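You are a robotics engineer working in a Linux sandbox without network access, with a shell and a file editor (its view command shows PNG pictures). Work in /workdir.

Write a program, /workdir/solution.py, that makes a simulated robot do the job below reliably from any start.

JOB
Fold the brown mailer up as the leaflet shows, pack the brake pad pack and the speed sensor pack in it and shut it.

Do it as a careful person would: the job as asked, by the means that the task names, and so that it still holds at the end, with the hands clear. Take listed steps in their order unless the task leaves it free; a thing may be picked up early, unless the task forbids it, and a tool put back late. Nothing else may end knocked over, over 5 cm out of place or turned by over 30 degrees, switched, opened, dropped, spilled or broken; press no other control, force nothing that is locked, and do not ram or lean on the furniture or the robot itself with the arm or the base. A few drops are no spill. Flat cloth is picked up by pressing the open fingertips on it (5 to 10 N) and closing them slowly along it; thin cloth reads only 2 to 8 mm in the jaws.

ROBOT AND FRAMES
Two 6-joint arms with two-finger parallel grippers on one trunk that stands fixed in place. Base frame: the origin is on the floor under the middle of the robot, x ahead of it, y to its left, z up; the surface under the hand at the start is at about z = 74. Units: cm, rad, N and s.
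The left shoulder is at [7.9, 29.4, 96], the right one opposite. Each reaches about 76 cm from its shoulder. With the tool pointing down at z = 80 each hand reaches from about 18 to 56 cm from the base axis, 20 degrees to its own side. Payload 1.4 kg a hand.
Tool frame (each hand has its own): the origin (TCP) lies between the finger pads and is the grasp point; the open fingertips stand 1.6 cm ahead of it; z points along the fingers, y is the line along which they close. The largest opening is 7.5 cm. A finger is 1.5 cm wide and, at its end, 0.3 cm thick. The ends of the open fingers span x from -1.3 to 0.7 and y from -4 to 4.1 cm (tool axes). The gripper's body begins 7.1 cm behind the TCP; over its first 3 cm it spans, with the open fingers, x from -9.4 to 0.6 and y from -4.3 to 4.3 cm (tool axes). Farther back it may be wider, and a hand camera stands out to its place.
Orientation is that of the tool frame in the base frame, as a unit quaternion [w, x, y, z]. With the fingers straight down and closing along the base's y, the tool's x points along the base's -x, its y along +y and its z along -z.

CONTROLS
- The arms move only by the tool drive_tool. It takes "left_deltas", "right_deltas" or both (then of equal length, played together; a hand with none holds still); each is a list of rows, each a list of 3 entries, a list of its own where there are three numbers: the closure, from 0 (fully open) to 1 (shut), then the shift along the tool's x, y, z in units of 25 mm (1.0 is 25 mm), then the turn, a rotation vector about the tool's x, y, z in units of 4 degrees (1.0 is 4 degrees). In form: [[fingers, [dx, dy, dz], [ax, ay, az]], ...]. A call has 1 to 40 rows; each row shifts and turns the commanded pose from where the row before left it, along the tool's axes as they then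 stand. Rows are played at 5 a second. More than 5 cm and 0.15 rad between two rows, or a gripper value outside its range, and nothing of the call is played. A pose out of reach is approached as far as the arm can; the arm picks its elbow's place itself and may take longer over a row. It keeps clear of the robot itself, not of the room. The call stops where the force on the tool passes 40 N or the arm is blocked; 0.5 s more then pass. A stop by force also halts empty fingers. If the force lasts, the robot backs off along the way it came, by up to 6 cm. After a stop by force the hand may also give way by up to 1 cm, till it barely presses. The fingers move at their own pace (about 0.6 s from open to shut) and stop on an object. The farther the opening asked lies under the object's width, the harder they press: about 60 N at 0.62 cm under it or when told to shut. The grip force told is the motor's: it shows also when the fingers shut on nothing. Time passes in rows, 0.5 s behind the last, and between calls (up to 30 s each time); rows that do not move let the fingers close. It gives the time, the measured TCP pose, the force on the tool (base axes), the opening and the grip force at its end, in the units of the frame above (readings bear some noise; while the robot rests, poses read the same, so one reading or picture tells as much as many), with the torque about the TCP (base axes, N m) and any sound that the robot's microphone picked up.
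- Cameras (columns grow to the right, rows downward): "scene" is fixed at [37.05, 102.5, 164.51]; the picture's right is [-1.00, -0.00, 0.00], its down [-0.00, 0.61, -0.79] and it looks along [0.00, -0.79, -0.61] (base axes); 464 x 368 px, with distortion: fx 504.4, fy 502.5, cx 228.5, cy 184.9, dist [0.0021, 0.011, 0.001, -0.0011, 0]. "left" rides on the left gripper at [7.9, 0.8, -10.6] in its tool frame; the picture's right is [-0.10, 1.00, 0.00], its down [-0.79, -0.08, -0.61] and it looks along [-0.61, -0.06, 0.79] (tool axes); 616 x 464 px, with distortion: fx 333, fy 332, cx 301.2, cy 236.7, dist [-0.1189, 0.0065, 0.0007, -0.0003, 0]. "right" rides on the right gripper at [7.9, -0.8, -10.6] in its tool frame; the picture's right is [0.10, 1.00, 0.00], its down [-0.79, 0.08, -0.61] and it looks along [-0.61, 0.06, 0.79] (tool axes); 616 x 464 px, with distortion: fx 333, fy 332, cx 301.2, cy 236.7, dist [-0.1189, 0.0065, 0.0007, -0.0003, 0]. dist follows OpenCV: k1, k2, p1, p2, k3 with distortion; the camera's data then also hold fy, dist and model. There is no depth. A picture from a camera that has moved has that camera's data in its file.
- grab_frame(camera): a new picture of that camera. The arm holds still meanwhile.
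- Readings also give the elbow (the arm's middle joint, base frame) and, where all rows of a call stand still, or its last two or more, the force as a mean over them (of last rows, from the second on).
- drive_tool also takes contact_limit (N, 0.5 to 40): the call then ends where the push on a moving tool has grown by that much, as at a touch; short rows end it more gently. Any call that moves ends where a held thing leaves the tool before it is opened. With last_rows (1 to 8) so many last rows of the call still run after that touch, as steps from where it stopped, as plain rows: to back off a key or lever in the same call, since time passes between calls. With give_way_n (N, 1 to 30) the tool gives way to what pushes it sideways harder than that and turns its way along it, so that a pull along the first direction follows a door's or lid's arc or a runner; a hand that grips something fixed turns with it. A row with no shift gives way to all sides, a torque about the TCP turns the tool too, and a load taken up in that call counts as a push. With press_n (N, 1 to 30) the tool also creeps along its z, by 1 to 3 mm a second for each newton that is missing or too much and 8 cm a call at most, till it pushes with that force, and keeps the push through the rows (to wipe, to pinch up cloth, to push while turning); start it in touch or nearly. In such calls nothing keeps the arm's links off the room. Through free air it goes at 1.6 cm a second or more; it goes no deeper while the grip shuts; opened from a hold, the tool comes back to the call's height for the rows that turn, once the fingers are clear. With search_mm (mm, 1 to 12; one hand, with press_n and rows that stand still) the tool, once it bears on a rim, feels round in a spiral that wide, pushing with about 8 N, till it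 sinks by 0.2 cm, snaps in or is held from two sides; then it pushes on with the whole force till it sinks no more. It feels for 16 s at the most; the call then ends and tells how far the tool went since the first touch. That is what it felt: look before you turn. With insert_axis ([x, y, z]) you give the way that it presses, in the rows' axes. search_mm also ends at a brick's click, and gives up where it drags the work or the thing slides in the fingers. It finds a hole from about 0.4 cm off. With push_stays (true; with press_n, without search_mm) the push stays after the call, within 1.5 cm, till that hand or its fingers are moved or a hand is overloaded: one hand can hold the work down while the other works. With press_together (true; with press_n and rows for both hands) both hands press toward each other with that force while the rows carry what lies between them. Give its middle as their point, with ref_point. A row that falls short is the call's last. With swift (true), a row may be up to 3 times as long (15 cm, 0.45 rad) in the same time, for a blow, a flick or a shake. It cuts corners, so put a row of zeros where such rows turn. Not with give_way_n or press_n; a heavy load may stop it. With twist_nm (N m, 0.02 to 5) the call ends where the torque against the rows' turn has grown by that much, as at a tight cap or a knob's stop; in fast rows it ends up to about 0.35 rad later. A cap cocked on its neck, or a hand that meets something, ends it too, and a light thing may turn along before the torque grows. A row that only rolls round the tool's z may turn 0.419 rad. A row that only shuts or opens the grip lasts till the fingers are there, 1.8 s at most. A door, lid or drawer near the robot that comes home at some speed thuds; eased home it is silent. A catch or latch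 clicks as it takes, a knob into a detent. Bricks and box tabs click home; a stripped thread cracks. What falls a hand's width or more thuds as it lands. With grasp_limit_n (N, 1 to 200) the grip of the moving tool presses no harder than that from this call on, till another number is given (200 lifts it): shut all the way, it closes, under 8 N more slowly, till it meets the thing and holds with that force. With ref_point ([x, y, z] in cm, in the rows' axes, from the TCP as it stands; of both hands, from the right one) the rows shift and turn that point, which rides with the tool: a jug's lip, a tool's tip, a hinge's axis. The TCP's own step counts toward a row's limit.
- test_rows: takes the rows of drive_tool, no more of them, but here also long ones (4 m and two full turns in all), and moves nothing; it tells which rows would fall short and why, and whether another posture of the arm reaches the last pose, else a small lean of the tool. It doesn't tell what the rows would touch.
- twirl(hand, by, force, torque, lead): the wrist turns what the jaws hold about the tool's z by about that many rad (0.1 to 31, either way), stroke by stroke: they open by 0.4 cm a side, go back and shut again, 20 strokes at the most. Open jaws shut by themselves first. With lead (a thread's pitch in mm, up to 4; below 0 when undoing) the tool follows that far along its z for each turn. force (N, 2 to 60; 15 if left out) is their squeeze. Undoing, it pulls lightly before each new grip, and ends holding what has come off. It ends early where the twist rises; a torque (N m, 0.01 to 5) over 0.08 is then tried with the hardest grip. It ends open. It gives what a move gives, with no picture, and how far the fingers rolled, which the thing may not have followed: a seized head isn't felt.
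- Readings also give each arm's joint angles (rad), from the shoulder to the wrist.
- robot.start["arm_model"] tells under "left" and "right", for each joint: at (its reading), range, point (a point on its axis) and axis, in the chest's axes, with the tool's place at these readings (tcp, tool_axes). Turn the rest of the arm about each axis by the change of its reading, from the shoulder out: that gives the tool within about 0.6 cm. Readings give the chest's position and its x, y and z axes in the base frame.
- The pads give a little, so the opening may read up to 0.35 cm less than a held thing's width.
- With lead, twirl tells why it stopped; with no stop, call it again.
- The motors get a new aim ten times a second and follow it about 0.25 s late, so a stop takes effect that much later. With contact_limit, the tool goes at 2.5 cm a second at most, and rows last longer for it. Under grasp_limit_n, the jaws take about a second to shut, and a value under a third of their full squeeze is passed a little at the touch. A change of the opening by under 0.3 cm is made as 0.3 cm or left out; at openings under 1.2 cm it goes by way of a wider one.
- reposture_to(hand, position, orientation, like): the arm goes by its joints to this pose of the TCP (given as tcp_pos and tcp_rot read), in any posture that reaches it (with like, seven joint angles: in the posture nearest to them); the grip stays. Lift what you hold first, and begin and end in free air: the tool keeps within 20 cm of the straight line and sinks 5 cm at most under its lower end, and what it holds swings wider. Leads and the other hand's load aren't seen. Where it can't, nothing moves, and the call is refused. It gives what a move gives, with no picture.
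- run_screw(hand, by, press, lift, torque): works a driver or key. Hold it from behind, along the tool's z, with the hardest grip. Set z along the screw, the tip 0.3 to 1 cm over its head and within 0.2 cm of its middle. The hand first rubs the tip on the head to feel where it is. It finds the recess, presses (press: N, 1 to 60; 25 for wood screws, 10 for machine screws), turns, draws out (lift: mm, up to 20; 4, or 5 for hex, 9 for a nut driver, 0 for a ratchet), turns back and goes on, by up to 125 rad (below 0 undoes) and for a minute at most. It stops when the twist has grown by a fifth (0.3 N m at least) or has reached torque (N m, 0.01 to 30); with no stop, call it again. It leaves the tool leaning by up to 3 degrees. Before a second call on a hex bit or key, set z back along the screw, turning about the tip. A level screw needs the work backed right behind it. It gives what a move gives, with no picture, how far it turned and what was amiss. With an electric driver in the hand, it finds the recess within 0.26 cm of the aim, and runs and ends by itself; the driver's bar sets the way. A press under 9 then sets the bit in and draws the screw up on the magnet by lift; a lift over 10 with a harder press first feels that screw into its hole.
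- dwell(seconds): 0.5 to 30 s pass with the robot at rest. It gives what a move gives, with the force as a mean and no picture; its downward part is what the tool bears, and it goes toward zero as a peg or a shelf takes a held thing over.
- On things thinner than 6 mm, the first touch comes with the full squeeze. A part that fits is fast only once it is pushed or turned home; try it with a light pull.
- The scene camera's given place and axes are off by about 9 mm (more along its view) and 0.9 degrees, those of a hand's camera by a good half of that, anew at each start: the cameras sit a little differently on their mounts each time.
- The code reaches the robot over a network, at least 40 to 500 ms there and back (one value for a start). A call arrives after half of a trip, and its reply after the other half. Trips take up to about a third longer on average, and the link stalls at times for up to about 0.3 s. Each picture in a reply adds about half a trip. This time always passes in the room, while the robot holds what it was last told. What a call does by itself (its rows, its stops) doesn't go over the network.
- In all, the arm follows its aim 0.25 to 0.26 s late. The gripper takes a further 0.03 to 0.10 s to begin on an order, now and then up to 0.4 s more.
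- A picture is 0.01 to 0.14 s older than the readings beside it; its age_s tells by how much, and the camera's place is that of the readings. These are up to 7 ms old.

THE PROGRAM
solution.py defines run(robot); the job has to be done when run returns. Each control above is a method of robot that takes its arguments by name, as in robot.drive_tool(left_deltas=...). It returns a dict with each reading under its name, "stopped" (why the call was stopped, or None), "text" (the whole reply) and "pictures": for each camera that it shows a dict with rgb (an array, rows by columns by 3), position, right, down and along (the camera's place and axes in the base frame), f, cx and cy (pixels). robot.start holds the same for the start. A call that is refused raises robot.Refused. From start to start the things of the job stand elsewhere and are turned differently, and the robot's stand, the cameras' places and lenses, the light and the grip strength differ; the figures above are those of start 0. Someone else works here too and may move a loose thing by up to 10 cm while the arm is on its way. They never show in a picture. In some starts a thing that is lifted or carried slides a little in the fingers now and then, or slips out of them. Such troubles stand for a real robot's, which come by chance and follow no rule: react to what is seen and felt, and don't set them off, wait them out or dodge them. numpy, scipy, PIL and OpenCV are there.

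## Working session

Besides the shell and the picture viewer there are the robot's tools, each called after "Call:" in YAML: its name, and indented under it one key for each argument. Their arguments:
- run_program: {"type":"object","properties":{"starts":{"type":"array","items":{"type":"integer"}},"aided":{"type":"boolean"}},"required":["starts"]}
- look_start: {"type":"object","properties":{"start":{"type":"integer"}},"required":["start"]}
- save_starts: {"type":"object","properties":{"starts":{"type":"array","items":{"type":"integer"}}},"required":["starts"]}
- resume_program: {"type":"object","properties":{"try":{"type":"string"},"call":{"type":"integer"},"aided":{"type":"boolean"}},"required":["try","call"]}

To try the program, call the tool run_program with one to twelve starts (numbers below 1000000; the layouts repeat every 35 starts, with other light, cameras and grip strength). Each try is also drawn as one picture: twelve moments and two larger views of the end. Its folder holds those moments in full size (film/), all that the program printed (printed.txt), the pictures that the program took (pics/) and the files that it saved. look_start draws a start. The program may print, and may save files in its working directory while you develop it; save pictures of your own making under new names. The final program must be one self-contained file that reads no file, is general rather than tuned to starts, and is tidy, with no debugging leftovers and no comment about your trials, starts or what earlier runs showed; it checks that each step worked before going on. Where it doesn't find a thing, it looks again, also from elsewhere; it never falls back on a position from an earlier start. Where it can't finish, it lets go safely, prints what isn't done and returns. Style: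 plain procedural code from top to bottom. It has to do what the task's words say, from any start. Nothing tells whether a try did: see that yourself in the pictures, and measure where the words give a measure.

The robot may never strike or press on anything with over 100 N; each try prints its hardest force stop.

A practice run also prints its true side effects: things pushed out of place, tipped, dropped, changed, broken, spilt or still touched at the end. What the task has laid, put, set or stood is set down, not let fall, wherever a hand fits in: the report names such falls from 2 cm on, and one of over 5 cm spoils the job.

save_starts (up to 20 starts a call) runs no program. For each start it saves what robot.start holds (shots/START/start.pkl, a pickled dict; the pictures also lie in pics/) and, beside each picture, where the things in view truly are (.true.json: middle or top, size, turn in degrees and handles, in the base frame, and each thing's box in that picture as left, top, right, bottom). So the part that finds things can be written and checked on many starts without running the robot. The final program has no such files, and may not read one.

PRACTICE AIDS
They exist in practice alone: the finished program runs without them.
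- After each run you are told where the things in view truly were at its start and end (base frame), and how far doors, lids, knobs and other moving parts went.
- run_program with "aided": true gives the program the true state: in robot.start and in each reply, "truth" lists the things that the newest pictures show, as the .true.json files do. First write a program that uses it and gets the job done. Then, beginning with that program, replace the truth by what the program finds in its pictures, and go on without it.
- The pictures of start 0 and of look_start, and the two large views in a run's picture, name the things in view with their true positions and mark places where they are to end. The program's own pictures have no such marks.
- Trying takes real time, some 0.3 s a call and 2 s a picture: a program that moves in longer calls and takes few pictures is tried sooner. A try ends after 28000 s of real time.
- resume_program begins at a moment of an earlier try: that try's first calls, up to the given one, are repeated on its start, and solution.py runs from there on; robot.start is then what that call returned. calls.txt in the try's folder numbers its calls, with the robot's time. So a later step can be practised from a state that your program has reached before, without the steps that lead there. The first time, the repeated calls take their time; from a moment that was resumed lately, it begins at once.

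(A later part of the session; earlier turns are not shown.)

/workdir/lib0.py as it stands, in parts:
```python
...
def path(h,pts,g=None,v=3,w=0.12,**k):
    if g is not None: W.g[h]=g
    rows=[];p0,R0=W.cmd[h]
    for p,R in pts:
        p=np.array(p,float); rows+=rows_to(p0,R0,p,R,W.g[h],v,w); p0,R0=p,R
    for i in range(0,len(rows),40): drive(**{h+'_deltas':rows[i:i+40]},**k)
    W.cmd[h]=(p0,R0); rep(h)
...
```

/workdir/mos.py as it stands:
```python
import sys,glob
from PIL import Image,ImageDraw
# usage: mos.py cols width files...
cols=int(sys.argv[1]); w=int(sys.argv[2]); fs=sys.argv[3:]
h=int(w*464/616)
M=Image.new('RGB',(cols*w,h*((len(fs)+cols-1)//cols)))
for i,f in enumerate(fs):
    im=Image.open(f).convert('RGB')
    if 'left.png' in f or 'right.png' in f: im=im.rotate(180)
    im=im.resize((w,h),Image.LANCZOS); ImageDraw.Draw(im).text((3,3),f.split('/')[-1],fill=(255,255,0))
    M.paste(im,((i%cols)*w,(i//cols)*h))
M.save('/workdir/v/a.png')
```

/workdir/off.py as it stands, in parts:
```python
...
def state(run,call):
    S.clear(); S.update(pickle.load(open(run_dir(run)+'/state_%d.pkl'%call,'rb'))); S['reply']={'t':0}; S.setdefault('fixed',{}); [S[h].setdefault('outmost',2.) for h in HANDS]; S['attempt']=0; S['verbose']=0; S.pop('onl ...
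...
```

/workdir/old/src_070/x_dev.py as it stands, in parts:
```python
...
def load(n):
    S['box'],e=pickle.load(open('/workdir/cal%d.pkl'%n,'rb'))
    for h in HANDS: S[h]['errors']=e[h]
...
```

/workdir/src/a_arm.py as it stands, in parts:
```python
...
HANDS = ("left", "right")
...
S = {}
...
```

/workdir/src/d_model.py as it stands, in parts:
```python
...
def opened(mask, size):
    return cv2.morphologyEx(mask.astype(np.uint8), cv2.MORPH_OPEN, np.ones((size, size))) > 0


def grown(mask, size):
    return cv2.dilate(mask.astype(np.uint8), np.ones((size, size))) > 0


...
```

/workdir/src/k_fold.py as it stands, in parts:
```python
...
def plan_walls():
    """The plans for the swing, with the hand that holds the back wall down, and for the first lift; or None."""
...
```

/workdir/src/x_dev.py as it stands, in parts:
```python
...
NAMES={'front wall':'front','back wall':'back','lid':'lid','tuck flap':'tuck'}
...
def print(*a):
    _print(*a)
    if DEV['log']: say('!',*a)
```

```bash
cd /workdir && ls runs/134_start26/pics | head -60; ls runs/134_start27/pics | wc -l; cat runs/134_start26/pics/000_scene.json 2>/dev/null | head -30; python3 - <<'E'
import json,glob
for n in range(28):
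    f='shots/%d/pics/000_scene.true.json'%n
    d=json.load(open(f)); T={t['name']:t for t in (d if isinstance(d,list) else d.get('things',[]))}
    c=json.load(open('shots/%d/pics/000_scene.json'%n))
    print(n,[round(x) for x in c['position']],round(c['f']),[ (k[:7],[round(x) for x in t['centre'][:2]],round(t.get('yaw',0))) for k,t in T.items() if not k.startswith('brown mailer ')])
E
```

```text
000_left.json
000_left.png
000_right.json
000_right.png
000_scene.json
000_scene.png
005_left.json
005_left.png
007_left.json
007_left.png
010_left.json
010_left.png
012_left.json
012_left.png
015_left.json
015_left.png
017_left.json
017_left.png
019_right.json
019_right.png
022_right.json
022_right.png
027_left.json
027_left.png
029_left.json
029_left.png
032_left.json
032_left.png
034_left.json
034_left.png
036_left.json
036_left.png
039_left.json
039_left.png
041_left.json
041_left.png
043_left.json
043_left.png
046_right.json
046_right.png
048_right.json
048_right.png
52
{"position": [-206.76, 169.67, 135.41], "right": [-0.4973, -0.8676, 0.0], "down": [-0.1485, 0.0852, -0.9852], "along": [0.8547, -0.49, -0.1712], "f": 504.4, "cx": 228.5, "cy": 184.9, "fy": 502.5, "dist": [0.0021, 0.011, 0.001, -0.0011, 0], "model": "radial", "age_s": 0.066}0 [37, 102, 165] 504 [('brown m', [40, 8], 168), ('brake p', [36, 30], 172), ('speed s', [41, -34], -33)]
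1 [51, -115, 148] 504 [('brown m', [50, -10], -114), ('brake p', [41, 19], -9), ('speed s', [54, -38], 180)]
2 [19, -95, 171] 504 [('brown m', [52, -7], 73), ('brake p', [43, 28], -77), ('speed s', [32, -29], -44)]
3 [-1, -67, 136] 449 [('brown m', [46, -7], 99), ('brake p', [38, 42], -130), ('speed s', [33, -33], -109)]
4 [70, 40, 162] 504 [('brown m', [45, -20], 153), ('brake p', [62, -5], -6), ('speed s', [32, -59], -96)]
5 [8, 87, 164] 504 [('brown m', [49, -6], -7), ('brake p', [34, 19], -171), ('speed s', [42, -25], 113)]
6 [4, 37, 167] 500 [('brown m', [44, -11], -117), ('brake p', [55, 14], -55), ('speed s', [53, -39], 157), ('folded ', [48, 69], -91)]
7 [-31, -84, 168] 504 [('brown m', [31, -22], -129), ('brake p', [58, -18], -28), ('speed s', [25, -50], -131)]
8 [36, -13, 185] 271 [('brown m', [49, 2], -58), ('brake p', [49, 26], 90), ('speed s', [53, -37], -38)]
9 [12, 73, 136] 487 [('brown m', [40, 10], 155), ('brake p', [37, 33], 123), ('speed s', [53, -29], 92)]
10 [18, 65, 140] 396 [('brown m', [36, -4], -82), ('brake p', [31, 25], 37), ('speed s', [54, -40], -1)]
11 [31, 19, 177] 459 [('brown m', [42, -10], -89), ('brake p', [58, 17], 6), ('speed s', [53, -36], 84)]
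12 [22, -2, 186] 325 [('brown m', [45, -10], 6), ('brake p', [41, 39], -28), ('speed s', [44, -32], -56), ('folded ', [38, 79], -91)]
13 [-56, 57, 186] 504 [('brown m', [27, 40], -170), ('brake p', [1, 56], -91), ('speed s', [40, 10], -143)]
14 [41, -49, 158] 422 [('brown m', [49, 8], -155), ('brake p', [40, 27], 148), ('speed s', [44, -22], -3)]
15 [55, 61, 143] 504 [('brown m', [37, -20], -140), ('brake p', [57, 3], 11), ('speed s', [24, -46], -55)]
16 [3, -70, 144] 504 [('brown m', [40, -3], -119), ('brake p', [46, 26], 48), ('speed s', [29, -32], -78)]
17 [-51, -144, 224] 504 [('brown m', [36, 3], -81), ('brake p', [49, 31], -123), ('speed s', [46, -37], -73), ('leaflet', [72, -18], -98)]
18 [19, 83, 141] 432 [('brown m', [40, 7], 1), ('brake p', [30, 43], -112), ('speed s', [40, -24], -63)]
19 [33, 49, 162] 392 [('brown m', [37, 1], -64), ('brake p', [37, 26], 124), ('speed s', [43, -28], 129)]
20 [38, 77, 152] 400 [('brown m', [38, 4], -87), ('brake p', [51, 42], -24), ('speed s', [52, -18], -20)]
21 [25, 91, 160] 504 [('brown m', [31, -1], -100), ('brake p', [48, 24], 67), ('speed s', [53, -27], -31)]
22 [80, 29, 146] 447 [('brown m', [40, -32], -60), ('brake p', [75, -12], -99), ('speed s', [22, -44], -8)]
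23 [37, 66, 193] 504 [('brown m', [34, -36], -16), ('brake p', [59, -15], 137), ('speed s', [18, -55], 125), ('leaflet', [56, -61], -140)]
24 [29, -63, 164] 450 [('brown m', [50, 2], 147), ('brake p', [38, 27], -13), ('speed s', [40, -30], -134)]
25 [14, -114, 197] 504 [('brown m', [34, 8], -118), ('brake p', [45, 34], -168), ('speed s', [40, -24], -39)]
26 [-207, 170, 135] 504 [('brown m', [29, 35], 25), ('brake p', [1, 47], 32), ('speed s', [58, 18], 101)]
27 [69, 24, 171] 457 [('brown m', [46, -27], 140), ('brake p', [53, -6], -168), ('speed s', [14, -47], -48), ('leaflet', [52, -60], -149)]
```

```bash
cd /workdir && python3 mos.py 4 400 $(ls runs/134_start27/pics/*_right.png | head -16) && cp v/a.png v/b.png && python3 mos.py 4 400 runs/134_start26/pics/000_right.png runs/134_start26/pics/019_right.png runs/134_start26/pics/022_right.png runs/134_start26/pics/046_right.png runs/134_start26/pics/048_right.png $(ls runs/134_start26/pics/0{15,17,36,39,41,43}_left.png) runs/134_start26/film/*11*.png
```

```text
(no output)
```

View /workdir/v/b.png

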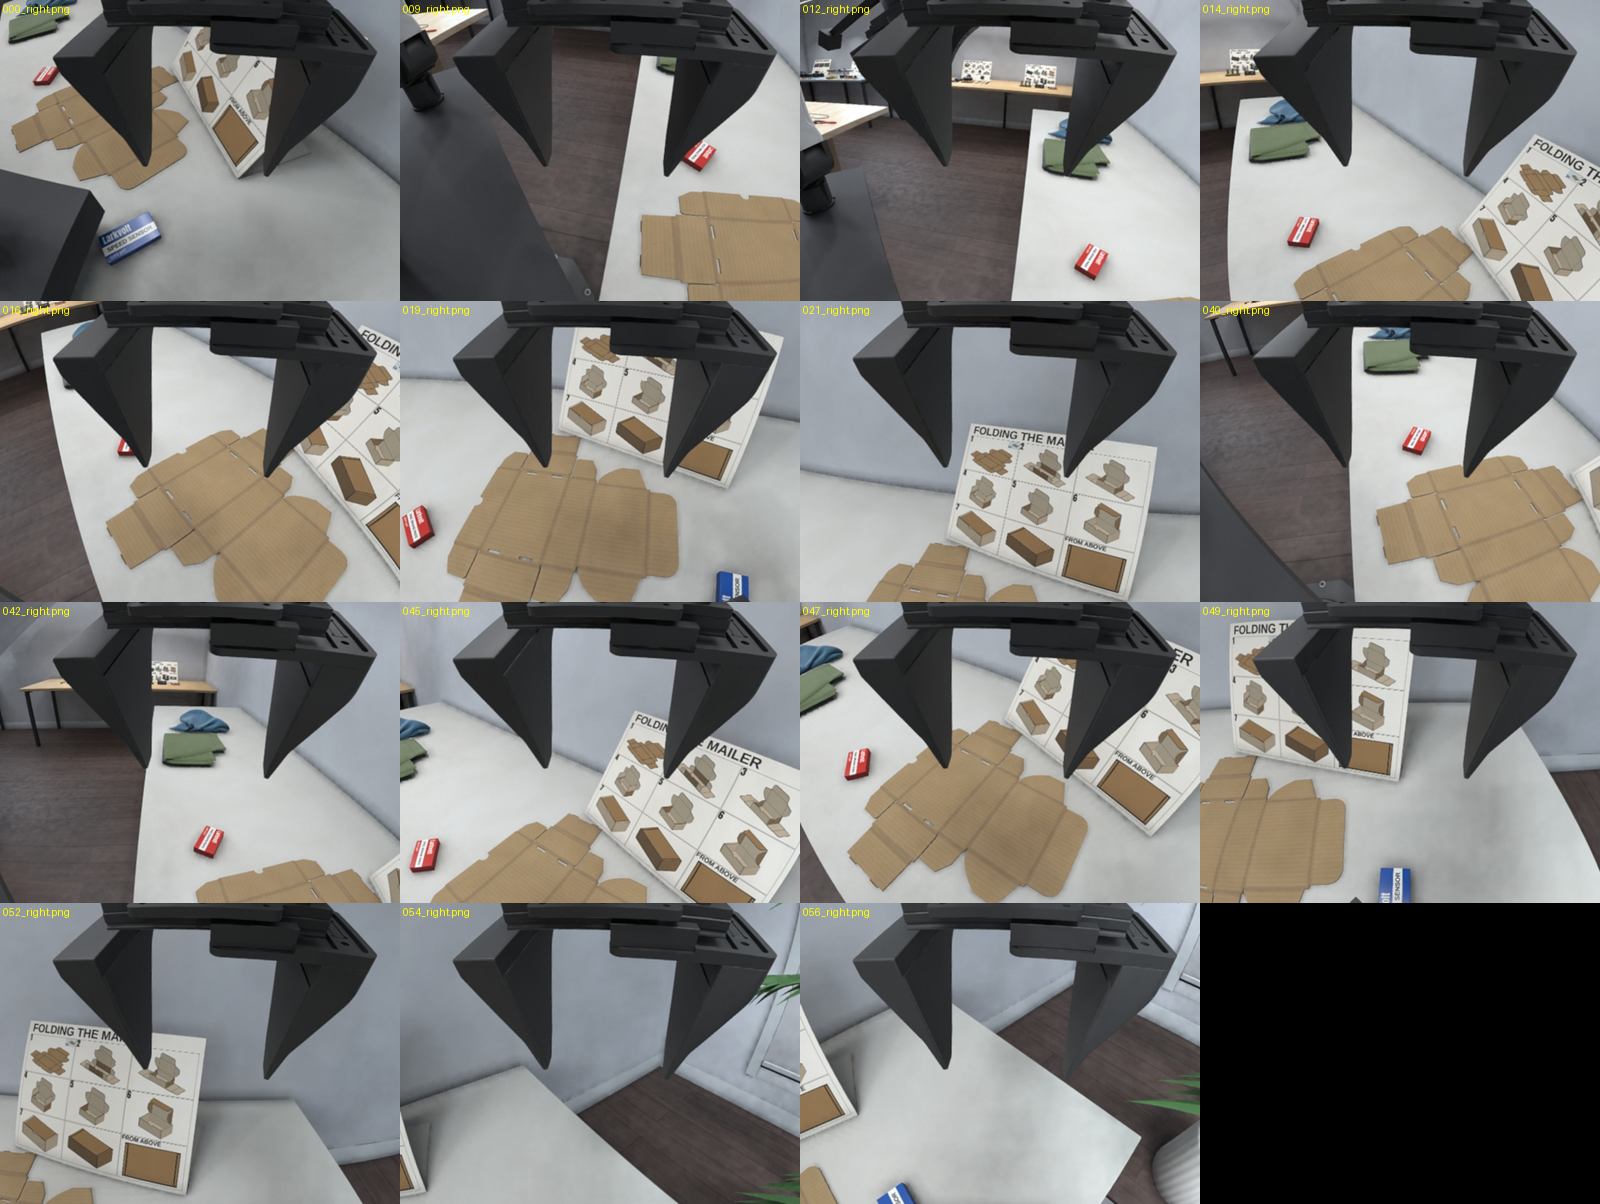

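View /workdir/v/a.png

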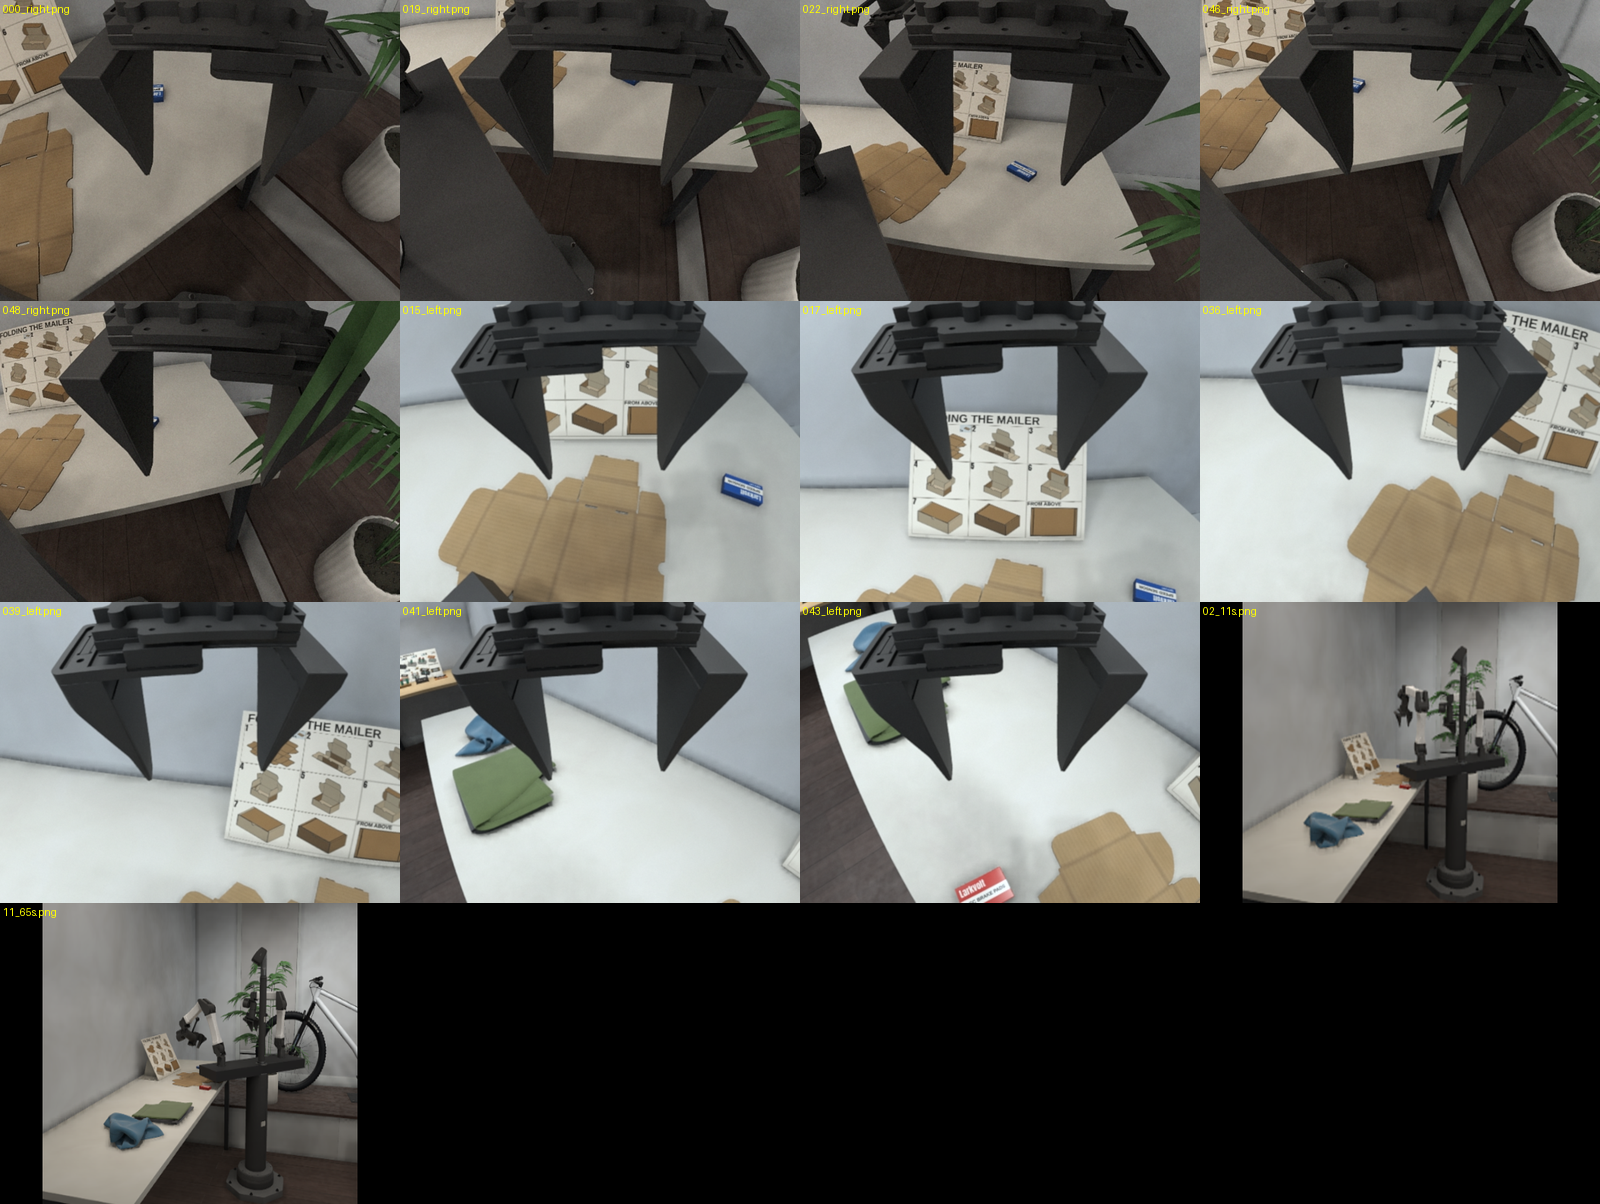

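```bash
cd /workdir && cat > t.py <<'E'
exec(open('/workdir/off.py').read())
import json
names=set()
for f in glob.glob('shots/*/pics/*.true.json'):
    d=json.load(open(f))
    for t in (d if isinstance(d,list) else d.get('things',[])):
        if not t['name'].startswith('brown'): names.add(t['name'])
print(names)
for r in ('134_start26','134_start13'):
  for f in sorted(glob.glob('runs/%s/obs_*.pkl'%r))[:3]:
    o=pickle.load(open(f,'rb'))
    print(r,f,{k:(v['centre'],v.get('size')) for k,v in o['T'].items() if k not in NAMES and k!='base'})
E
python3 t.py; ls runs | grep -E "start(13|26|48|61)$"
```

```text
{'leaflet', 'speed sensor pack', 'folded riding shorts', 'brake pad pack'}
070_start13
113_start13
125_start13
128_start13
129_start13
130_start13
131_start13
132_start26
134_start13
134_start26Traceback (most recent call last):
  File "/workdir/t.py", line 12, in <module>
    print(r,f,{k:(v['centre'],v.get('size')) for k,v in o['T'].items() if k not in NAMES and k!='base'})
                  ~^^^^^^^^^^
KeyError: 'centre'
```

```bash
cd /workdir && cat src/k_fold.py
```

```text
# ---------------------------------------------------------------- the front and the back wall

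LIMIT = 118.0
FRONT_GRIP = [0, -7.8, MID]


def front_lift_way():
    """One pad presses against the front wall's edge and takes it up, about the back crease."""
    inward, gape = np.array([0, 1.0, 0]), 3.2
    edge, across = np.array([0, -11.37, 0]), inward * np.cos(0.2) + UP * np.sin(0.2)
    pad, more = edge + gape / 2 * across, dict(opening=gape, grip=ALL, under=("back", "base"), folds=FLAT)
    way = [stop(pad - 0.9 * inward + 3 * UP, **more), stop(pad - 0.6 * inward + 0.7 * UP, exact=0.12, **more),
           stop(pad - 0.6 * inward, step=0.3, **more), stop(pad - 0.6 * inward, force=-6 * UP, pause=0.2, **more),
           stop(pad, force=6 * inward - 4 * UP, step=0.2, pause=0.5, **more), stop(pad, force=12 * inward - 3 * UP, pause=0.5, **more)]
    for angle, push, lift in ((4, 12, 0.5), (8, 12, 1), (13, 12, 1.6), (20, 12, 2), (30, 12, 2), (41, 12, 2), (52, 12, 2),
                              (40, 6, 1), (28, 0, 0)):
        more["folds"], force = dict(FLAT, base=angle, back=angle, front=4.3 * lift), turn("x", -angle) @ [0, push, lift]
        way.append(stop(on_panel("front", edge, more["folds"]) + pad - edge, force=force, step=0.4 + angle / 80, **more))
        if push == 12:
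            way[-1].update(pause=0.2, near=2.0)
    way.append(stop(way[-1]["tip"] - 2 * inward + UP, **more))
    return way, straddles(across, range(-30, 31, 10))


def on_front(base, back, front, down=0.0, ahead=0.0, inward=0.0):
    """The stop of a hand that grips the front wall; it pushes down, round the back crease, and toward that crease."""
    return riding("front", FRONT_GRIP, {"base": base, "back": back, "front": front}, force=turn("x", -base) @ [0, inward, ahead] - down * UP,
                  grip=ALL, under=("back", "base"), step=1.2)


def walls_way(raised):
    """The raised front wall is gripped, swung over the back crease and back, and then folded over its own."""
    R, folds = turn("x", -max(35, raised)), {"base": raised, "back": raised, "front": 0.0}
    middle = on_panel("front", [0, -9.6, MID], dict(FLAT, **folds))
    more = dict(opening=5.0, under=("back", "base"), folds=folds)
    reach = [stop(middle - 4 * R[:, 1], R, **more), stop(middle + 1.8 * R[:, 1], R, exact=0.15, grip=ALL, **more)]
    reach.append(dict(reach[-1], opening=0.0, rows=4, exact=0, pause=0.2))
    held = [on_front(a, a, f, 0, 1.5 + a / 40, 3 + a / 8) for a, f in ((20, 15), (40, 5), (60, 0), (76, 0)) if a > raised - 8]
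    held = [dict(s, step=0.8) for s in held + [on_front(88, 88, 0, 15, 4.5)]]
    swing = [on_front(a, a, f, 15, push) for a, f, push in ((97, 5, 2), (108, 8, -1), (LIMIT, 8, -4))]
    swing += [on_front(100, 100, 0, 8), on_front(82, 82, 0, 4), on_front(66, 66, 0, 2), on_front(45, 66, 5), on_front(22, 66, 20),
              on_front(0, 66, 45, 4)] + [on_front(0, 66, a, 6) for a in (70, 95, LIMIT)]
    swing[2]["pause"] = swing[-1]["pause"] = 1.5
    return reach + held, swing + [on_front(0, 66, 92, 4), on_front(0, 66, 68)]


def plan_walls():
    """The plans for the swing, with the hand that holds the back wall down, and for the first lift; or None."""
    (lift, straddling), (held, swing) = front_lift_way(), walls_way(max(S["folds"]["base"], 18))
    plan = best_plan(held + swing, shifted(grips([0, 1], range(-40, 41, 10)), [(x, 0, 0, abs(x) / 30) for x in (-3, 0, 3)]),
                     holding_way(held), holds([(x, y, 0, abs(abs(x) - 3) / 30) for x in (-5, -3, 3, 5) for y in (8.4, 9.2)]))
    first = plan and best_plan(lift, shifted(straddling, [(plan["other"]["shift"][0], 0, 0, 0)]), holding_way(lift),
                               [(plan["other"]["axes"], 0, plan["other"]["shift"])], hands=[plan["hand"]])
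    return first and (plan, first)


def raise_walls():
    plans = plan_walls()
    if not plans:
        return carry_box(S["first"]) if S["folds"]["base"] > 25 else drag_blank(S["first"])
    plan, first = plans
    dev_plan(plan)
    hand, lift = plan["hand"], front_lift_way()[0]
    press(plan["other"], 20)
    for _ in range(4):
        if S["folds"]["base"] <= 9:
            approach(first, lift[0])
            if not move(hand, in_room(first, lift[1:])):
                let_go(hand, 3.3)
            S["folds"].update(base=18, back=18)
        travel(hand, in_room(plan, walls_way(S["folds"]["base"])[0])[0])
        if observe({("base", "back"): range(0, 61, 3)}, 0.5) and S["folds"]["base"] > 9:
            break
    else:
        raise Hitch("the front wall's edge does not come up")
    held, swing = walls_way(S["folds"]["base"])
    go(plan, held)
    S["folds"].update(held[-1]["folds"])
    let_go(OTHER[hand])
    withdraw([OTHER[hand]])
    S["folds"].update(swing[-1]["folds"])
    go(plan, swing)
    let_go(hand, 4)


def over_front(front, height, **more):
    return riding("front", [0, FRONT_GRIP[1] - height, MID], {"front": front}, grip=("front",), **more)


def gripping_front(height=0.0):
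    front = S["folds"]["front"]
    return [over_front(front, height + 6, opening=4), over_front(front, height, opening=4, exact=0.15), over_front(front, height, rows=4, pause=0.2)]


def carry_box(goal):
    """Takes the front wall and slides the mailer toward a pose, as far as one grip allows."""
    release()
    front, options = S["folds"]["front"], shifted(grips([0, 1], range(-40, 41, 10)), [(x, 0, 0, abs(x) / 30) for x in (-4, 0, 4)])
    for share in (1, 0.7, 0.5, 0.3):
        poses = passage(share * change_to(goal), 7)
        way = [over_front(front, 0.3, box=pose) for pose in poses[1:]] + [over_front(front, 0, box=poses[-1], exact=0.15)]
        way += [over_front(front, 0, box=poses[-1], opening=4, pause=0.2), over_front(front, 6, box=poses[-1], opening=4)]
        plan = best_plan(gripping_front() + way, options)
        if plan and plan["score"] > 0.3:
            break
    if not plan:
        raise Hitch("no hand reaches the front wall")
    dev_plan(plan)
    follow(plan, gripping_front())
    S["box"] = poses[-1]
    go(plan, way)


def pushing(name, spot, angle, force=0.0, **more):
    """The stop of a closed fingertip on a panel's outer face."""
    s = riding(name, np.r_[spot, -0.35], {name: angle})
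    return stop(s["tip"], force=force * s["R"][:, 2], folds={name: angle}, touch=(name,), **dict(dict(step=1.2), **more))


def overbend_front(side):
    """A fingertip presses the front wall far over, so that it springs back upright."""
    now, spot, out = S["folds"]["front"], [5.0 * side, -9.9], np.array([0, -1.0, 0])
    first, lead = pushing("front", spot, now)["tip"], {"front": max(now, 70)}
    way = [stop(first + 5 * out + 3 * UP, folds=lead), stop(first + 1.2 * out, folds=lead, touch=("front",))]
    way += [pushing("front", spot, a, f, step=0.8, exact=0.3, mend=2.5) for a, f in ((80, 0.5), (100, 1.5), (118, 2.5), (134, 3.5))]
    way += [pushing("front", spot, 150, 5, step=0.8, exact=0.2, mend=2.5), pushing("front", spot, 150, 5, pause=2)]
    way += [pushing("front", spot, a) for a in (135, 115, 98, 84)]
    way.append(stop(way[-1]["tip"] + 5 * out + 2 * UP, folds={"front": 85}))
    spots = [(side * x, y, 0, abs(x - 12) / 30) for x in (8, 12, 14, 17) for y in (0, 3.5)]
    under = [dict(s, under=["base"] + [panel + mark for panel in ("outer", "top", "inner") for mark in "+-"]) for s in way]
    plan = choose([dict(s, sway=0.0) for s in way], pokes(-out, range(-60, 61, 20), (25, 35, 45, 55), 40), holding_way(under), holds(spots))
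    press(plan["other"], 22)
    follow(plan, way)
    S["folds"].update({"front": 85, "front ear+": -8, "front ear-": -8})
    let_go(plan["other"]["hand"])


# ---------------------------------------------------------------- the ears and the side walls

UPRIGHT = 88.0


def hold_stop(front=UPRIGHT, down=12.0, **more):
    return over_front(front, 0, force=-down * UP, **more)


def release():
    """The hand that holds the front wall lets it spring back gently and goes away."""
    hold = S.pop("hold", None)
    if hold:
        rest = hold["rest"]
        go(hold, [hold_stop(rest + 2, 0), over_front(rest + 2, 0, opening=4, pause=0.2), over_front(rest, 6, opening=4)])
        S["folds"]["front"] = rest
    withdraw()


def while_held(way, options, side):
    """Plans a way for one hand while the other holds the front wall upright, and has it take that hold."""
    hold, holding = S.get("hold"), [dict(hold_stop(), folds=s.get("folds", {})) for s in way]
    plan = hold and best_plan(way, options, holding, [(hold["axes"], 0, hold["shift"])], hands=[OTHER[hold["hand"]]])
    if plan and plan["score"] > 0.15:
        dev_plan(plan)
        return plan
    release()
    rest = S["folds"]["front"]
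    choices = shifted(grips([0, 1], range(-40, 41, 10), -25 * side), [(-side * x, 0, 0, (6 - x) / 20) for x in (6, 3)])
    plan = choose(way, options, holding + gripping_front(), choices)
    follow(plan["other"], gripping_front() + [hold_stop(rest), hold_stop()])
    S["hold"] = dict(plan["other"], rest=rest)
    S["folds"]["front"] = UPRIGHT
    return plan


def fold_ear(name):
    """A fingertip pushes an ear round into the box, so far that it springs back square."""
    side, end = (1 if "+" in name else -1), (1 if "back" in name else -1)
    now, spot = S["folds"][name], [12.6 * side, end * (8.5 + np.clip((65 - S["folds"][name.split()[0]]) / 18, 0, 1.2))]

    def at(angle, force=0.0, **more):
        s = pushing(name, spot, angle, force * (0.3 + angle / 230))
        return dict(s, R=turn("z", -side * end * 0.25 * (angle - 90)), **more)

    behind, away = at(now - 38, folds={}, touch=()), np.array([side, 0.4 * end, 0.7])
    way = [dict(behind, tip=behind["tip"] + d * away) for d in (6, 3, 0)] + [at(a, 2.2 + 0.4 * end) for a in np.linspace(now + 10, 160 + 4 * end, 7)]
    way[3]["grip"] = way[4]["grip"] = (name,)
    way[-1]["pause"] = 2.0
    way += [at(125), at(100), at(78, folds={name: 90})]
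    way.append(dict(way[-1], tip=way[-1]["tip"] + [5 * side, 0, 4]))
    follow(while_held(way, pokes([-side, 0], range(-50, 51, 10), (25, 35, 45, 55), 40, 15), side), way)
    S["folds"][name] = 90


def flap_stop(side, x, z, tilt, opening, angles, push=(0, 0), **more):
    """A stop, by its outer fingertip, of a hand that leans out over a side flap and closes across it."""
    R, names = turn("y", tilt * side), [name + MARK[side] for name in ("outer", "top", "inner")]
    folds = dict(zip(names, angles))
    for ear in ("front ear" + MARK[side], "back ear" + MARK[side]):
        folds[ear] = max(S["folds"][ear], angles[0])
        if angles[0] > 80:
            names.append(ear)
    return stop([x * side, 0, z] - R[:, 0] * side * opening / 2, R, opening, [push[0] * side, 0, push[1]], folds=folds, grip=names, **more)


def raise_side(side):
    """The box is lifted for a finger to get under a side flap, which it then swings up."""
    def wedge(x, z, angle, force=0.0, **more):
        a = np.radians(angle)
        return flap_stop(side, x, z, 52, 0, (angle, 0, 0), push=(-force * np.sin(a), force * np.cos(a)), **more)

    under = [wedge(26, 4, 0), wedge(23, 1.2, 0), wedge(18.8, 1.2, 0, exact=0.3)]
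    swing = [wedge(*at, step=1) for at in ((17, 3.2, 35, 2), (14.5, 4, 52, 3), (12, 4.4, 66, 4))]
    swing += [wedge(10.2, 4.6, 83, 5, step=1, pause=2), wedge(12, 4.4, 66), wedge(15, 4, 52), wedge(23, 5, 50)]
    plan = while_held(under + swing, straddles([1, 0, 0], range(-40, 41, 10)), side)
    follow(plan, under[:2])
    go(S["hold"], [hold_stop(down=0), hold_stop(down=0, box=np.r_[S["box"], 4.5])])
    go(plan, under[2:])
    go(S["hold"], [hold_stop(down=0, exact=0.15), hold_stop()])
    go(plan, swing)
    S["folds"]["outer" + MARK[side]] = 45


def on_ear(side, back, out=0.0, down=0.0, **more):
    name = "back ear" + MARK[side]
    return riding(name, [side * (11.2 + out), 7.9 + out, MID], {"back": back}, force=[0, 0, -down, 0, -0.035 * side * down, 0],
                  grip=(name,), sway=0.03, **more)


def on_wall(side, out=0.0, down=0.0, **more):
    names = [name + MARK[side] for name in ("outer", "top", "inner", "front ear", "back ear")]
    return stop([8.98 * side, -0.5 * out, 3 + out], force=[0, 0, -down, 0, -0.02 * side * down, 0], grip=names, sway=0.03, **more)


def rolled(side):
    return S["folds"]["top" + MARK[side]] + S["folds"]["inner" + MARK[side]] > 165 and S["folds"]["outer" + MARK[side]] > 83


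def squeezing(side, z, opening, down=0.0):
    return flap_stop(side, 9.4, z, 0, opening, (90, 85, 95), push=(-1.5, -down), step=0.3, pause=0.4, near=3.0)


def leading(side, angle, opening, push=0.0):
    """The inner fingertip stays on one spot of a side flap while it swings up."""
    a, tilt = np.radians(angle), np.radians(58)
    x, z = 9.45 + 9.8 * np.cos(a) + opening * np.cos(tilt), 9.8 * np.sin(a) - opening * np.sin(tilt)
    folds = [max(angle + 8, S["folds"]["outer" + MARK[side]])] + [S["folds"][name + MARK[side]] for name in ("top", "inner")]
    return flap_stop(side, x, z, 58, opening, folds, push=(-push, 0), step=0.8)


def seat_tabs(plan, side):
    """The rolled wall is stroked downward under a light pinch, until its tabs click into their slots."""
    for gap, first in ((1.0, 1.0), (0.92, 0.5), (0.9, 0.9), (1.0, 0.5), (0.85, 0.85), (0.95, 0.95)):
        for way in ([(3.0, first, 0)], [(0.9, gap, 4)], [(0.9, gap, 8)], [(1.1, gap, 0), (1.1, 1.4, 0), (3.0, 1.4, 0)]):
            if not S["clicks"]:
                go(plan, [squeezing(side, *at) for at in way])
    let_go(plan["hand"], 3.0)


def steady_across(side, way, options):
    """Plans a way at one side wall while the other hand holds the box by the far side, and has it take that hold."""
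    back = S["folds"]["back"]
    if rolled(-side):
        reach = [on_wall(-side, 6, opening=4), on_wall(-side, opening=4, exact=0.15), on_wall(-side, rows=4, pause=0.2)]
        held, choices = [on_wall(-side, down=14)] * 2, options
    else:
        reach = [on_ear(-side, back, 5.5, opening=3), on_ear(-side, back, opening=3, exact=0.15), on_ear(-side, back, rows=4, pause=0.2)]
        held = [on_ear(-side, angle, down=down) for angle, down in ((back, 6), (max(back, 79), 12), (87, 12))]
        choices = shifted(grips([0, -1], [side * p for p in range(25, 61, 5)], side * 30), [(0, 0, 0, 0)])
    plan = choose([dict(s, folds=dict(s["folds"], back=max(back, 88)), sway=0.1) for s in way], options, held[-1:] * len(way) + reach, choices)
    follow(plan["other"], reach + held[:-1])
    S["folds"].update(held[-2].get("folds", {}))
    return plan, held[-1:]


def roll_side(side):
    """One finger pushes the outer wall upright while the other takes the inner wall over its top and down."""
    release()
    flap = [name + MARK[side] for name in ("outer", "top", "inner")]
    if rolled(side):
        lead = [flap_stop(side, 11.1, z, 0, 4.5, (90, 85, 95), exact=exact) for z, exact in ((9, 0), (7, 0.2))]
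        roll = [flap_stop(side, 11.1, 3.0, 0, 4.5, (90, 85, 95), step=1, near=2.0)]
    else:
        first = leading(side, S["folds"][flap[0]] - 17, 2.0)
        lead = [dict(first, tip=first["tip"] + [6 * side, 0, 2]), first]
        lead += [leading(side, *at) for at in ((45, 4, 0.5), (60, 5.5, 1), (75, 6.6, 1.5), (88, 7.2, 2)) if at[0] > S["folds"][flap[0]] - 10]
        roll = [flap_stop(side, x, z, tilt, w, angles, push=(-f, -d), step=0.8, exact=0.3, mend=2.0, near=3.0) for x, z, tilt, w, angles, f, d in (
            (11.3, 3.3, 58, 7, (90, 20, 12), 1, 0), (9.7, 3.0, 57, 6.5, (90, 35, 20), 1.5, 0.5), (9.6, 3.0, 45, 5.8, (90, 60, 20), 2, 1),
            (9.6, 3.0, 32, 5.1, (90, 85, 20), 2.5, 1), (9.55, 2.8, 16, 4.3, (90, 95, 35), 2.5, 1), (9.5, 2.3, 2, 3.3, (90, 95, 55), 2.5, 1))]
    options = shifted(straddles([1, 0, 0], range(-45, 46, 5), 40), [(0, y, 0, (0.5 - y) / 15) for y in (0.5, 0, -1)])
    plan, upright = steady_across(side, lead + roll + [squeezing(side, 1.5, 1.7, 12)], options)
    follow(plan, lead)
    go(plan["other"], upright)
    go(plan, roll)
    S["clicks"] = 0
    go(plan, [squeezing(side, z, w, down) for z, w, down in ((2.4, 2.5, 0), (2.7, 1.9, -2), (3.0, 1.4, -3))])
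    seat_tabs(plan, side)
    let_go(plan["other"]["hand"], 3.5)
    S["folds"].update(zip(flap, (90, 82, 98) if S["clicks"] else (55, 50, 40)), back=87)
```

```bash
cd /workdir && cat > t.py <<'E'
exec(open('/workdir/off.py').read())
from multiprocessing import Pool
state('134_start20',86)
S['packs']={}; S['apart']=S['apart']*0+99
def sc(b):
    S['box']=np.array(b,float); p=plan_walls()
    return min(q['score'] for q in p) if p else 0
with Pool(6) as P:
    for y in (0,8,-8,-16):
        for side in (1,-1):
            print('y',y,'side',side)
            for dh in (-12,-6,0,6,12):
                h=90+58*side+1.15*y+dh
                print('  h%4.0f'%h,' '.join('%.2f'%s for s in P.map(sc,[(x,y,h) for x in range(38,55,2)])))
E
time python3 t.py
```

```text
y 0 side 1
  h 136 0.42 0.57 0.56 0.56 0.73 1.00 0.04 0.00 0.00
  h 142 0.37 0.71 0.91 1.00 1.00 1.00 1.00 0.00 0.00
  h 148 0.23 0.68 0.74 1.00 1.00 1.00 1.00 0.90 0.00
  h 154 0.00 0.25 0.43 0.76 0.91 1.00 1.00 1.00 0.27
  h 160 0.00 0.00 0.43 0.43 1.00 0.99 0.57 0.09 0.00
y 0 side -1
  h  20 0.00 0.00 0.43 0.43 1.00 0.99 0.57 0.09 0.00
  h  26 0.00 0.25 0.43 0.76 0.91 1.00 1.00 1.00 0.27
  h  32 0.23 0.68 0.74 1.00 1.00 1.00 1.00 0.90 0.00
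  h  38 0.37 0.71 0.91 1.00 1.00 1.00 1.00 0.00 0.00
  h  44 0.42 0.57 0.56 0.56 0.73 1.00 0.04 0.00 0.00
y 8 side 1
  h 145 1.00 0.95 0.78 0.94 0.98 1.00 1.00 1.00 0.24
  h 151 1.00 1.00 1.00 1.00 1.00 1.00 1.00 1.00 1.00
  h 157 0.89 1.00 0.97 1.00 1.00 1.00 1.00 1.00 1.00
  h 163 0.91 0.91 1.00 1.00 1.00 1.00 1.00 0.97 1.00
  h 169 0.70 0.71 1.00 0.93 1.00 1.00 1.00 1.00 0.97
y 8 side -1
  h  29 0.00 0.00 0.00 0.00 0.00 0.00 0.00 0.00 0.00
  h  35 0.00 0.00 0.24 0.43 0.80 0.32 0.00 0.00 0.00
  h  41 0.00 0.00 0.16 0.43 0.78 0.00 0.00 0.00 0.00
  h  47 0.00 0.00 0.15 0.44 0.00 0.00 0.00 0.00 0.00
  h  53 0.00 0.00 0.27 0.01 0.00 0.00 0.00 0.00 0.00
y -8 side 1
  h 127 0.00 0.00 0.27 0.01 0.00 0.00 0.00 0.00 0.00
  h 133 0.00 0.00 0.17 0.43 0.00 0.00 0.00 0.00 0.00
  h 139 0.00 0.00 0.16 0.43 0.78 0.00 0.00 0.00 0.00
  h 145 0.00 0.00 0.24 0.43 0.80 0.32 0.00 0.61 0.00
  h 151 0.00 0.00 0.00 0.00 0.00 0.00 0.00 0.00 0.00
y -8 side -1
  h  11 0.70 0.71 1.00 0.93 1.00 0.95 1.00 1.00 0.97
  h  17 0.91 0.91 1.00 1.00 1.00 1.00 1.00 0.97 1.00
  h  23 0.89 1.00 0.97 1.00 1.00 1.00 1.00 1.00 1.00
  h  29 1.00 1.00 1.00 1.00 1.00 1.00 1.00 1.00 1.00
  h  35 1.00 0.95 0.78 0.94 0.98 1.00 1.00 1.00 0.24
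y -16 side 1
  h 118 0.00 0.00 0.00 0.00 0.00 0.00 0.00 0.00 0.00
  h 124 0.00 0.00 0.00 0.00 0.00 0.00 0.00 0.00 0.00
  h 130 0.00 0.00 0.00 0.00 0.00 0.00 0.00 0.00 0.00
  h 136 0.00 0.00 0.00 0.00 0.00 0.00 0.00 0.00 0.00
  h 142 0.00 0.00 0.00 0.00 0.00 0.00 0.00 0.00 0.00
y -16 side -1
  h   2 1.00 1.00 1.00 1.00 1.00 1.00 1.00 1.00 1.00
  h   8 1.00 1.00 1.00 1.00 1.00 1.00 1.00 1.00 1.00
  h  14 1.00 1.00 1.00 1.00 1.00 1.00 1.00 1.00 1.00
  h  20 1.00 1.00 1.00 1.00 1.00 1.00 1.00 1.00 1.00
  h  26 1.00 1.00 1.00 1.00 1.00 1.00 1.00 1.00 1.00
real	2m12.848s
user	4m8.087s
sys	0m7.928s
```

```bash
cd /workdir && cat > t.py <<'E'
exec(open('/workdir/off.py').read())
import os,re
from PIL import Image
rows=[]
for d in sorted(glob.glob('runs/1[123]*_start*')):
    if not os.path.exists(d+'/calls.txt'): continue
    out=[]
    for h in HANDS:
        fs=sorted(glob.glob(d+'/pics/*_%s.png'%h))[:3]
        if len(fs)<3 or not os.path.exists(d+'/pics/000_scene.png') or int(fs[1].split('/')[-1][:3])>30: break
        ims=[np.log(cv2.GaussianBlur(np.asarray(Image.open(f).convert('RGB'),np.float32),(0,0),.7)+8) for f in fs]
        L=[np.stack([i.mean(2),i[...,1]-i[...,2],i[...,0]-i[...,1]]) for i in ims]
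        ws=np.array([np.median(c[:,c[0]>=np.percentile(c[0],85)],axis=1) for c in [l[:,::4,::4] for l in L[1:]]])
        w=np.median(ws[ws[:,0]>ws[:,0].max()-.4],0)
        for l in L:
            li,y,r=l-w[:,None,None]; g=(r<-.18)&(y>.15)
            near=opened(g,7)&~grown(opened(g,41),31)
            out.append('%5.1f/%4.1f'%(100*g.mean(),100*near.mean()))
        out.append('|')
    if out and 'resum' not in open(d+'/calls.txt').read(300): print(d[5:].ljust(13),' '.join(out))
E
python3 t.py | tail -70
```

```text
112_start1      0.0/ 0.0   0.4/ 0.2   1.2/ 0.7 |   0.0/ 0.0   0.0/ 0.0   0.0/ 0.0 |
113_start1      0.0/ 0.0   0.4/ 0.2   1.2/ 0.7 |   0.0/ 0.0   0.0/ 0.0   0.0/ 0.0 |
113_start13     0.0/ 0.0   0.3/ 0.2   2.0/ 1.3 |   0.8/ 0.5   5.4/ 4.1   8.0/ 3.1 |
113_start7      0.0/ 0.0   0.0/ 0.0   0.0/ 0.0 |   0.0/ 0.0   0.0/ 0.0   0.0/ 0.0 |
114_start0      0.0/ 0.0   0.2/ 0.1   0.9/ 0.7 |   0.0/ 0.0   0.0/ 0.0   0.0/ 0.0 |
114_start1      0.0/ 0.0   0.4/ 0.2   1.2/ 0.7 |   0.0/ 0.0   0.0/ 0.0   0.0/ 0.0 |
114_start4      0.0/ 0.0   0.0/ 0.0   0.0/ 0.0 |   0.0/ 0.0   0.0/ 0.0   0.0/ 0.0 |
114_start5      0.0/ 0.0   0.1/ 0.0   1.2/ 0.7 |   0.0/ 0.0   0.0/ 0.0   0.0/ 0.0 |
114_start6      0.0/ 0.0   0.2/ 0.1   1.3/ 0.7 |  14.0/ 6.0   0.0/ 0.0   0.0/ 0.0 |
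114_start7      0.0/ 0.0   0.0/ 0.0   0.0/ 0.0 |   0.0/ 0.0   0.0/ 0.0   0.0/ 0.0 |
121_start2      0.0/ 0.0   0.5/ 0.3   1.3/ 0.8 |   0.0/ 0.0   0.0/ 0.0   0.0/ 0.0 |
122_start2      0.0/ 0.0   0.5/ 0.3   1.3/ 0.8 |   0.0/ 0.0   0.0/ 0.0   0.0/ 0.0 |
124_start10     0.0/ 0.0   0.2/ 0.1   1.2/ 0.9 |   1.0/ 0.9   0.0/ 0.0   0.0/ 0.0 |
124_start11     0.0/ 0.0   0.2/ 0.2   0.9/ 0.6 |   0.0/ 0.0   0.0/ 0.0   0.0/ 0.0 |
124_start12     0.0/ 0.0   0.3/ 0.3   0.7/ 0.6 |   0.1/ 0.0   0.0/ 0.0   0.0/ 0.0 |
124_start3      0.0/ 0.0   0.1/ 0.0   0.5/ 0.3 |   0.0/ 0.0   0.0/ 0.0   0.0/ 0.0 |
124_start8      0.0/ 0.0   0.3/ 0.1   1.3/ 0.6 |   0.0/ 0.0   0.0/ 0.0   0.0/ 0.0 |
124_start9      0.0/ 0.0   0.5/ 0.4   1.2/ 0.8 |   0.0/ 0.0   0.0/ 0.0   0.0/ 0.0 |
125_start13     0.0/ 0.0   0.3/ 0.2   2.0/ 1.3 |   0.8/ 0.5   5.4/ 4.1   8.2/ 4.1 |
125_start14     0.0/ 0.0   0.4/ 0.3   1.5/ 0.9 |   0.0/ 0.0   0.0/ 0.0   0.0/ 0.0 |
125_start15     0.0/ 0.0   0.0/ 0.0   0.0/ 0.0 |   0.0/ 0.0   0.0/ 0.0   0.0/ 0.0 |
125_start16     0.0/ 0.0   0.0/ 0.0   0.3/ 0.2 |   0.0/ 0.0   0.0/ 0.0   0.0/ 0.0 |
125_start17     0.0/ 0.0   0.4/ 0.2   1.3/ 0.9 |   0.0/ 0.0   0.0/ 0.0   0.0/ 0.0 |
125_start18     0.0/ 0.0   0.1/ 0.1   0.7/ 0.5 |   0.0/ 0.0   0.0/ 0.0   0.0/ 0.0 |
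125_start19     0.0/ 0.0   0.2/ 0.1   0.9/ 0.7 |   0.0/ 0.0   0.0/ 0.0   0.0/ 0.0 |
125_start2      0.0/ 0.0   0.4/ 0.3   1.3/ 0.8 |   0.0/ 0.0   0.0/ 0.0   0.0/ 0.0 |
128_start13     0.0/ 0.0   0.3/ 0.2   1.9/ 1.3 |   0.8/ 0.5   5.3/ 4.1   8.2/ 3.6 |
129_start13     0.0/ 0.0   0.3/ 0.1   2.0/ 1.3 |   0.8/ 0.5   5.4/ 4.1   8.2/ 4.1 |
132_start20     0.0/ 0.0   0.3/ 0.2   1.5/ 0.8 |   0.0/ 0.0   0.0/ 0.0   0.0/ 0.0 |
132_start21     0.0/ 0.0   0.5/ 0.4   1.3/ 0.9 |   2.8/ 1.9   0.0/ 0.0   0.0/ 0.0 |
132_start22     0.0/ 0.0   0.0/ 0.0   0.0/ 0.0 |   0.0/ 0.0   0.0/ 0.0   0.0/ 0.0 |
132_start23     0.0/ 0.0   0.0/ 0.0   0.0/ 0.0 |   0.0/ 0.0   0.0/ 0.0   0.0/ 0.0 |
132_start24     0.0/ 0.0   0.2/ 0.0   1.2/ 0.7 |   9.3/ 3.8   0.0/ 0.0   0.0/ 0.0 |
132_start25     0.0/ 0.0   0.0/ 0.0   0.6/ 0.4 |   0.0/ 0.0   0.0/ 0.0   0.0/ 0.0 |
132_start26     0.0/ 0.0   0.1/ 0.1   1.7/ 1.1 |   1.6/ 1.3   1.3/ 1.1   2.1/ 1.8 |
132_start27     0.0/ 0.0   0.0/ 0.0   0.0/ 0.0 |   0.0/ 0.0   0.0/ 0.0   0.0/ 0.0 |
134_start13     0.0/ 0.0   0.3/ 0.1   1.9/ 1.2 |   0.8/ 0.5   5.4/ 4.2   8.1/ 3.2 |
134_start20     0.0/ 0.0   0.3/ 0.2   1.5/ 0.9 |   0.0/ 0.0   0.0/ 0.0   0.0/ 0.0 |
134_start22     0.0/ 0.0   0.0/ 0.0   0.0/ 0.0 |   0.0/ 0.0   0.0/ 0.0   0.0/ 0.0 |
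134_start26     0.0/ 0.0   0.1/ 0.1   1.7/ 1.1 |   1.6/ 1.3   1.3/ 1.1   2.1/ 1.8 |
134_start27     0.0/ 0.0   0.0/ 0.0   0.0/ 0.0 |   0.0/ 0.0   0.0/ 0.0   0.0/ 0.0 |
```

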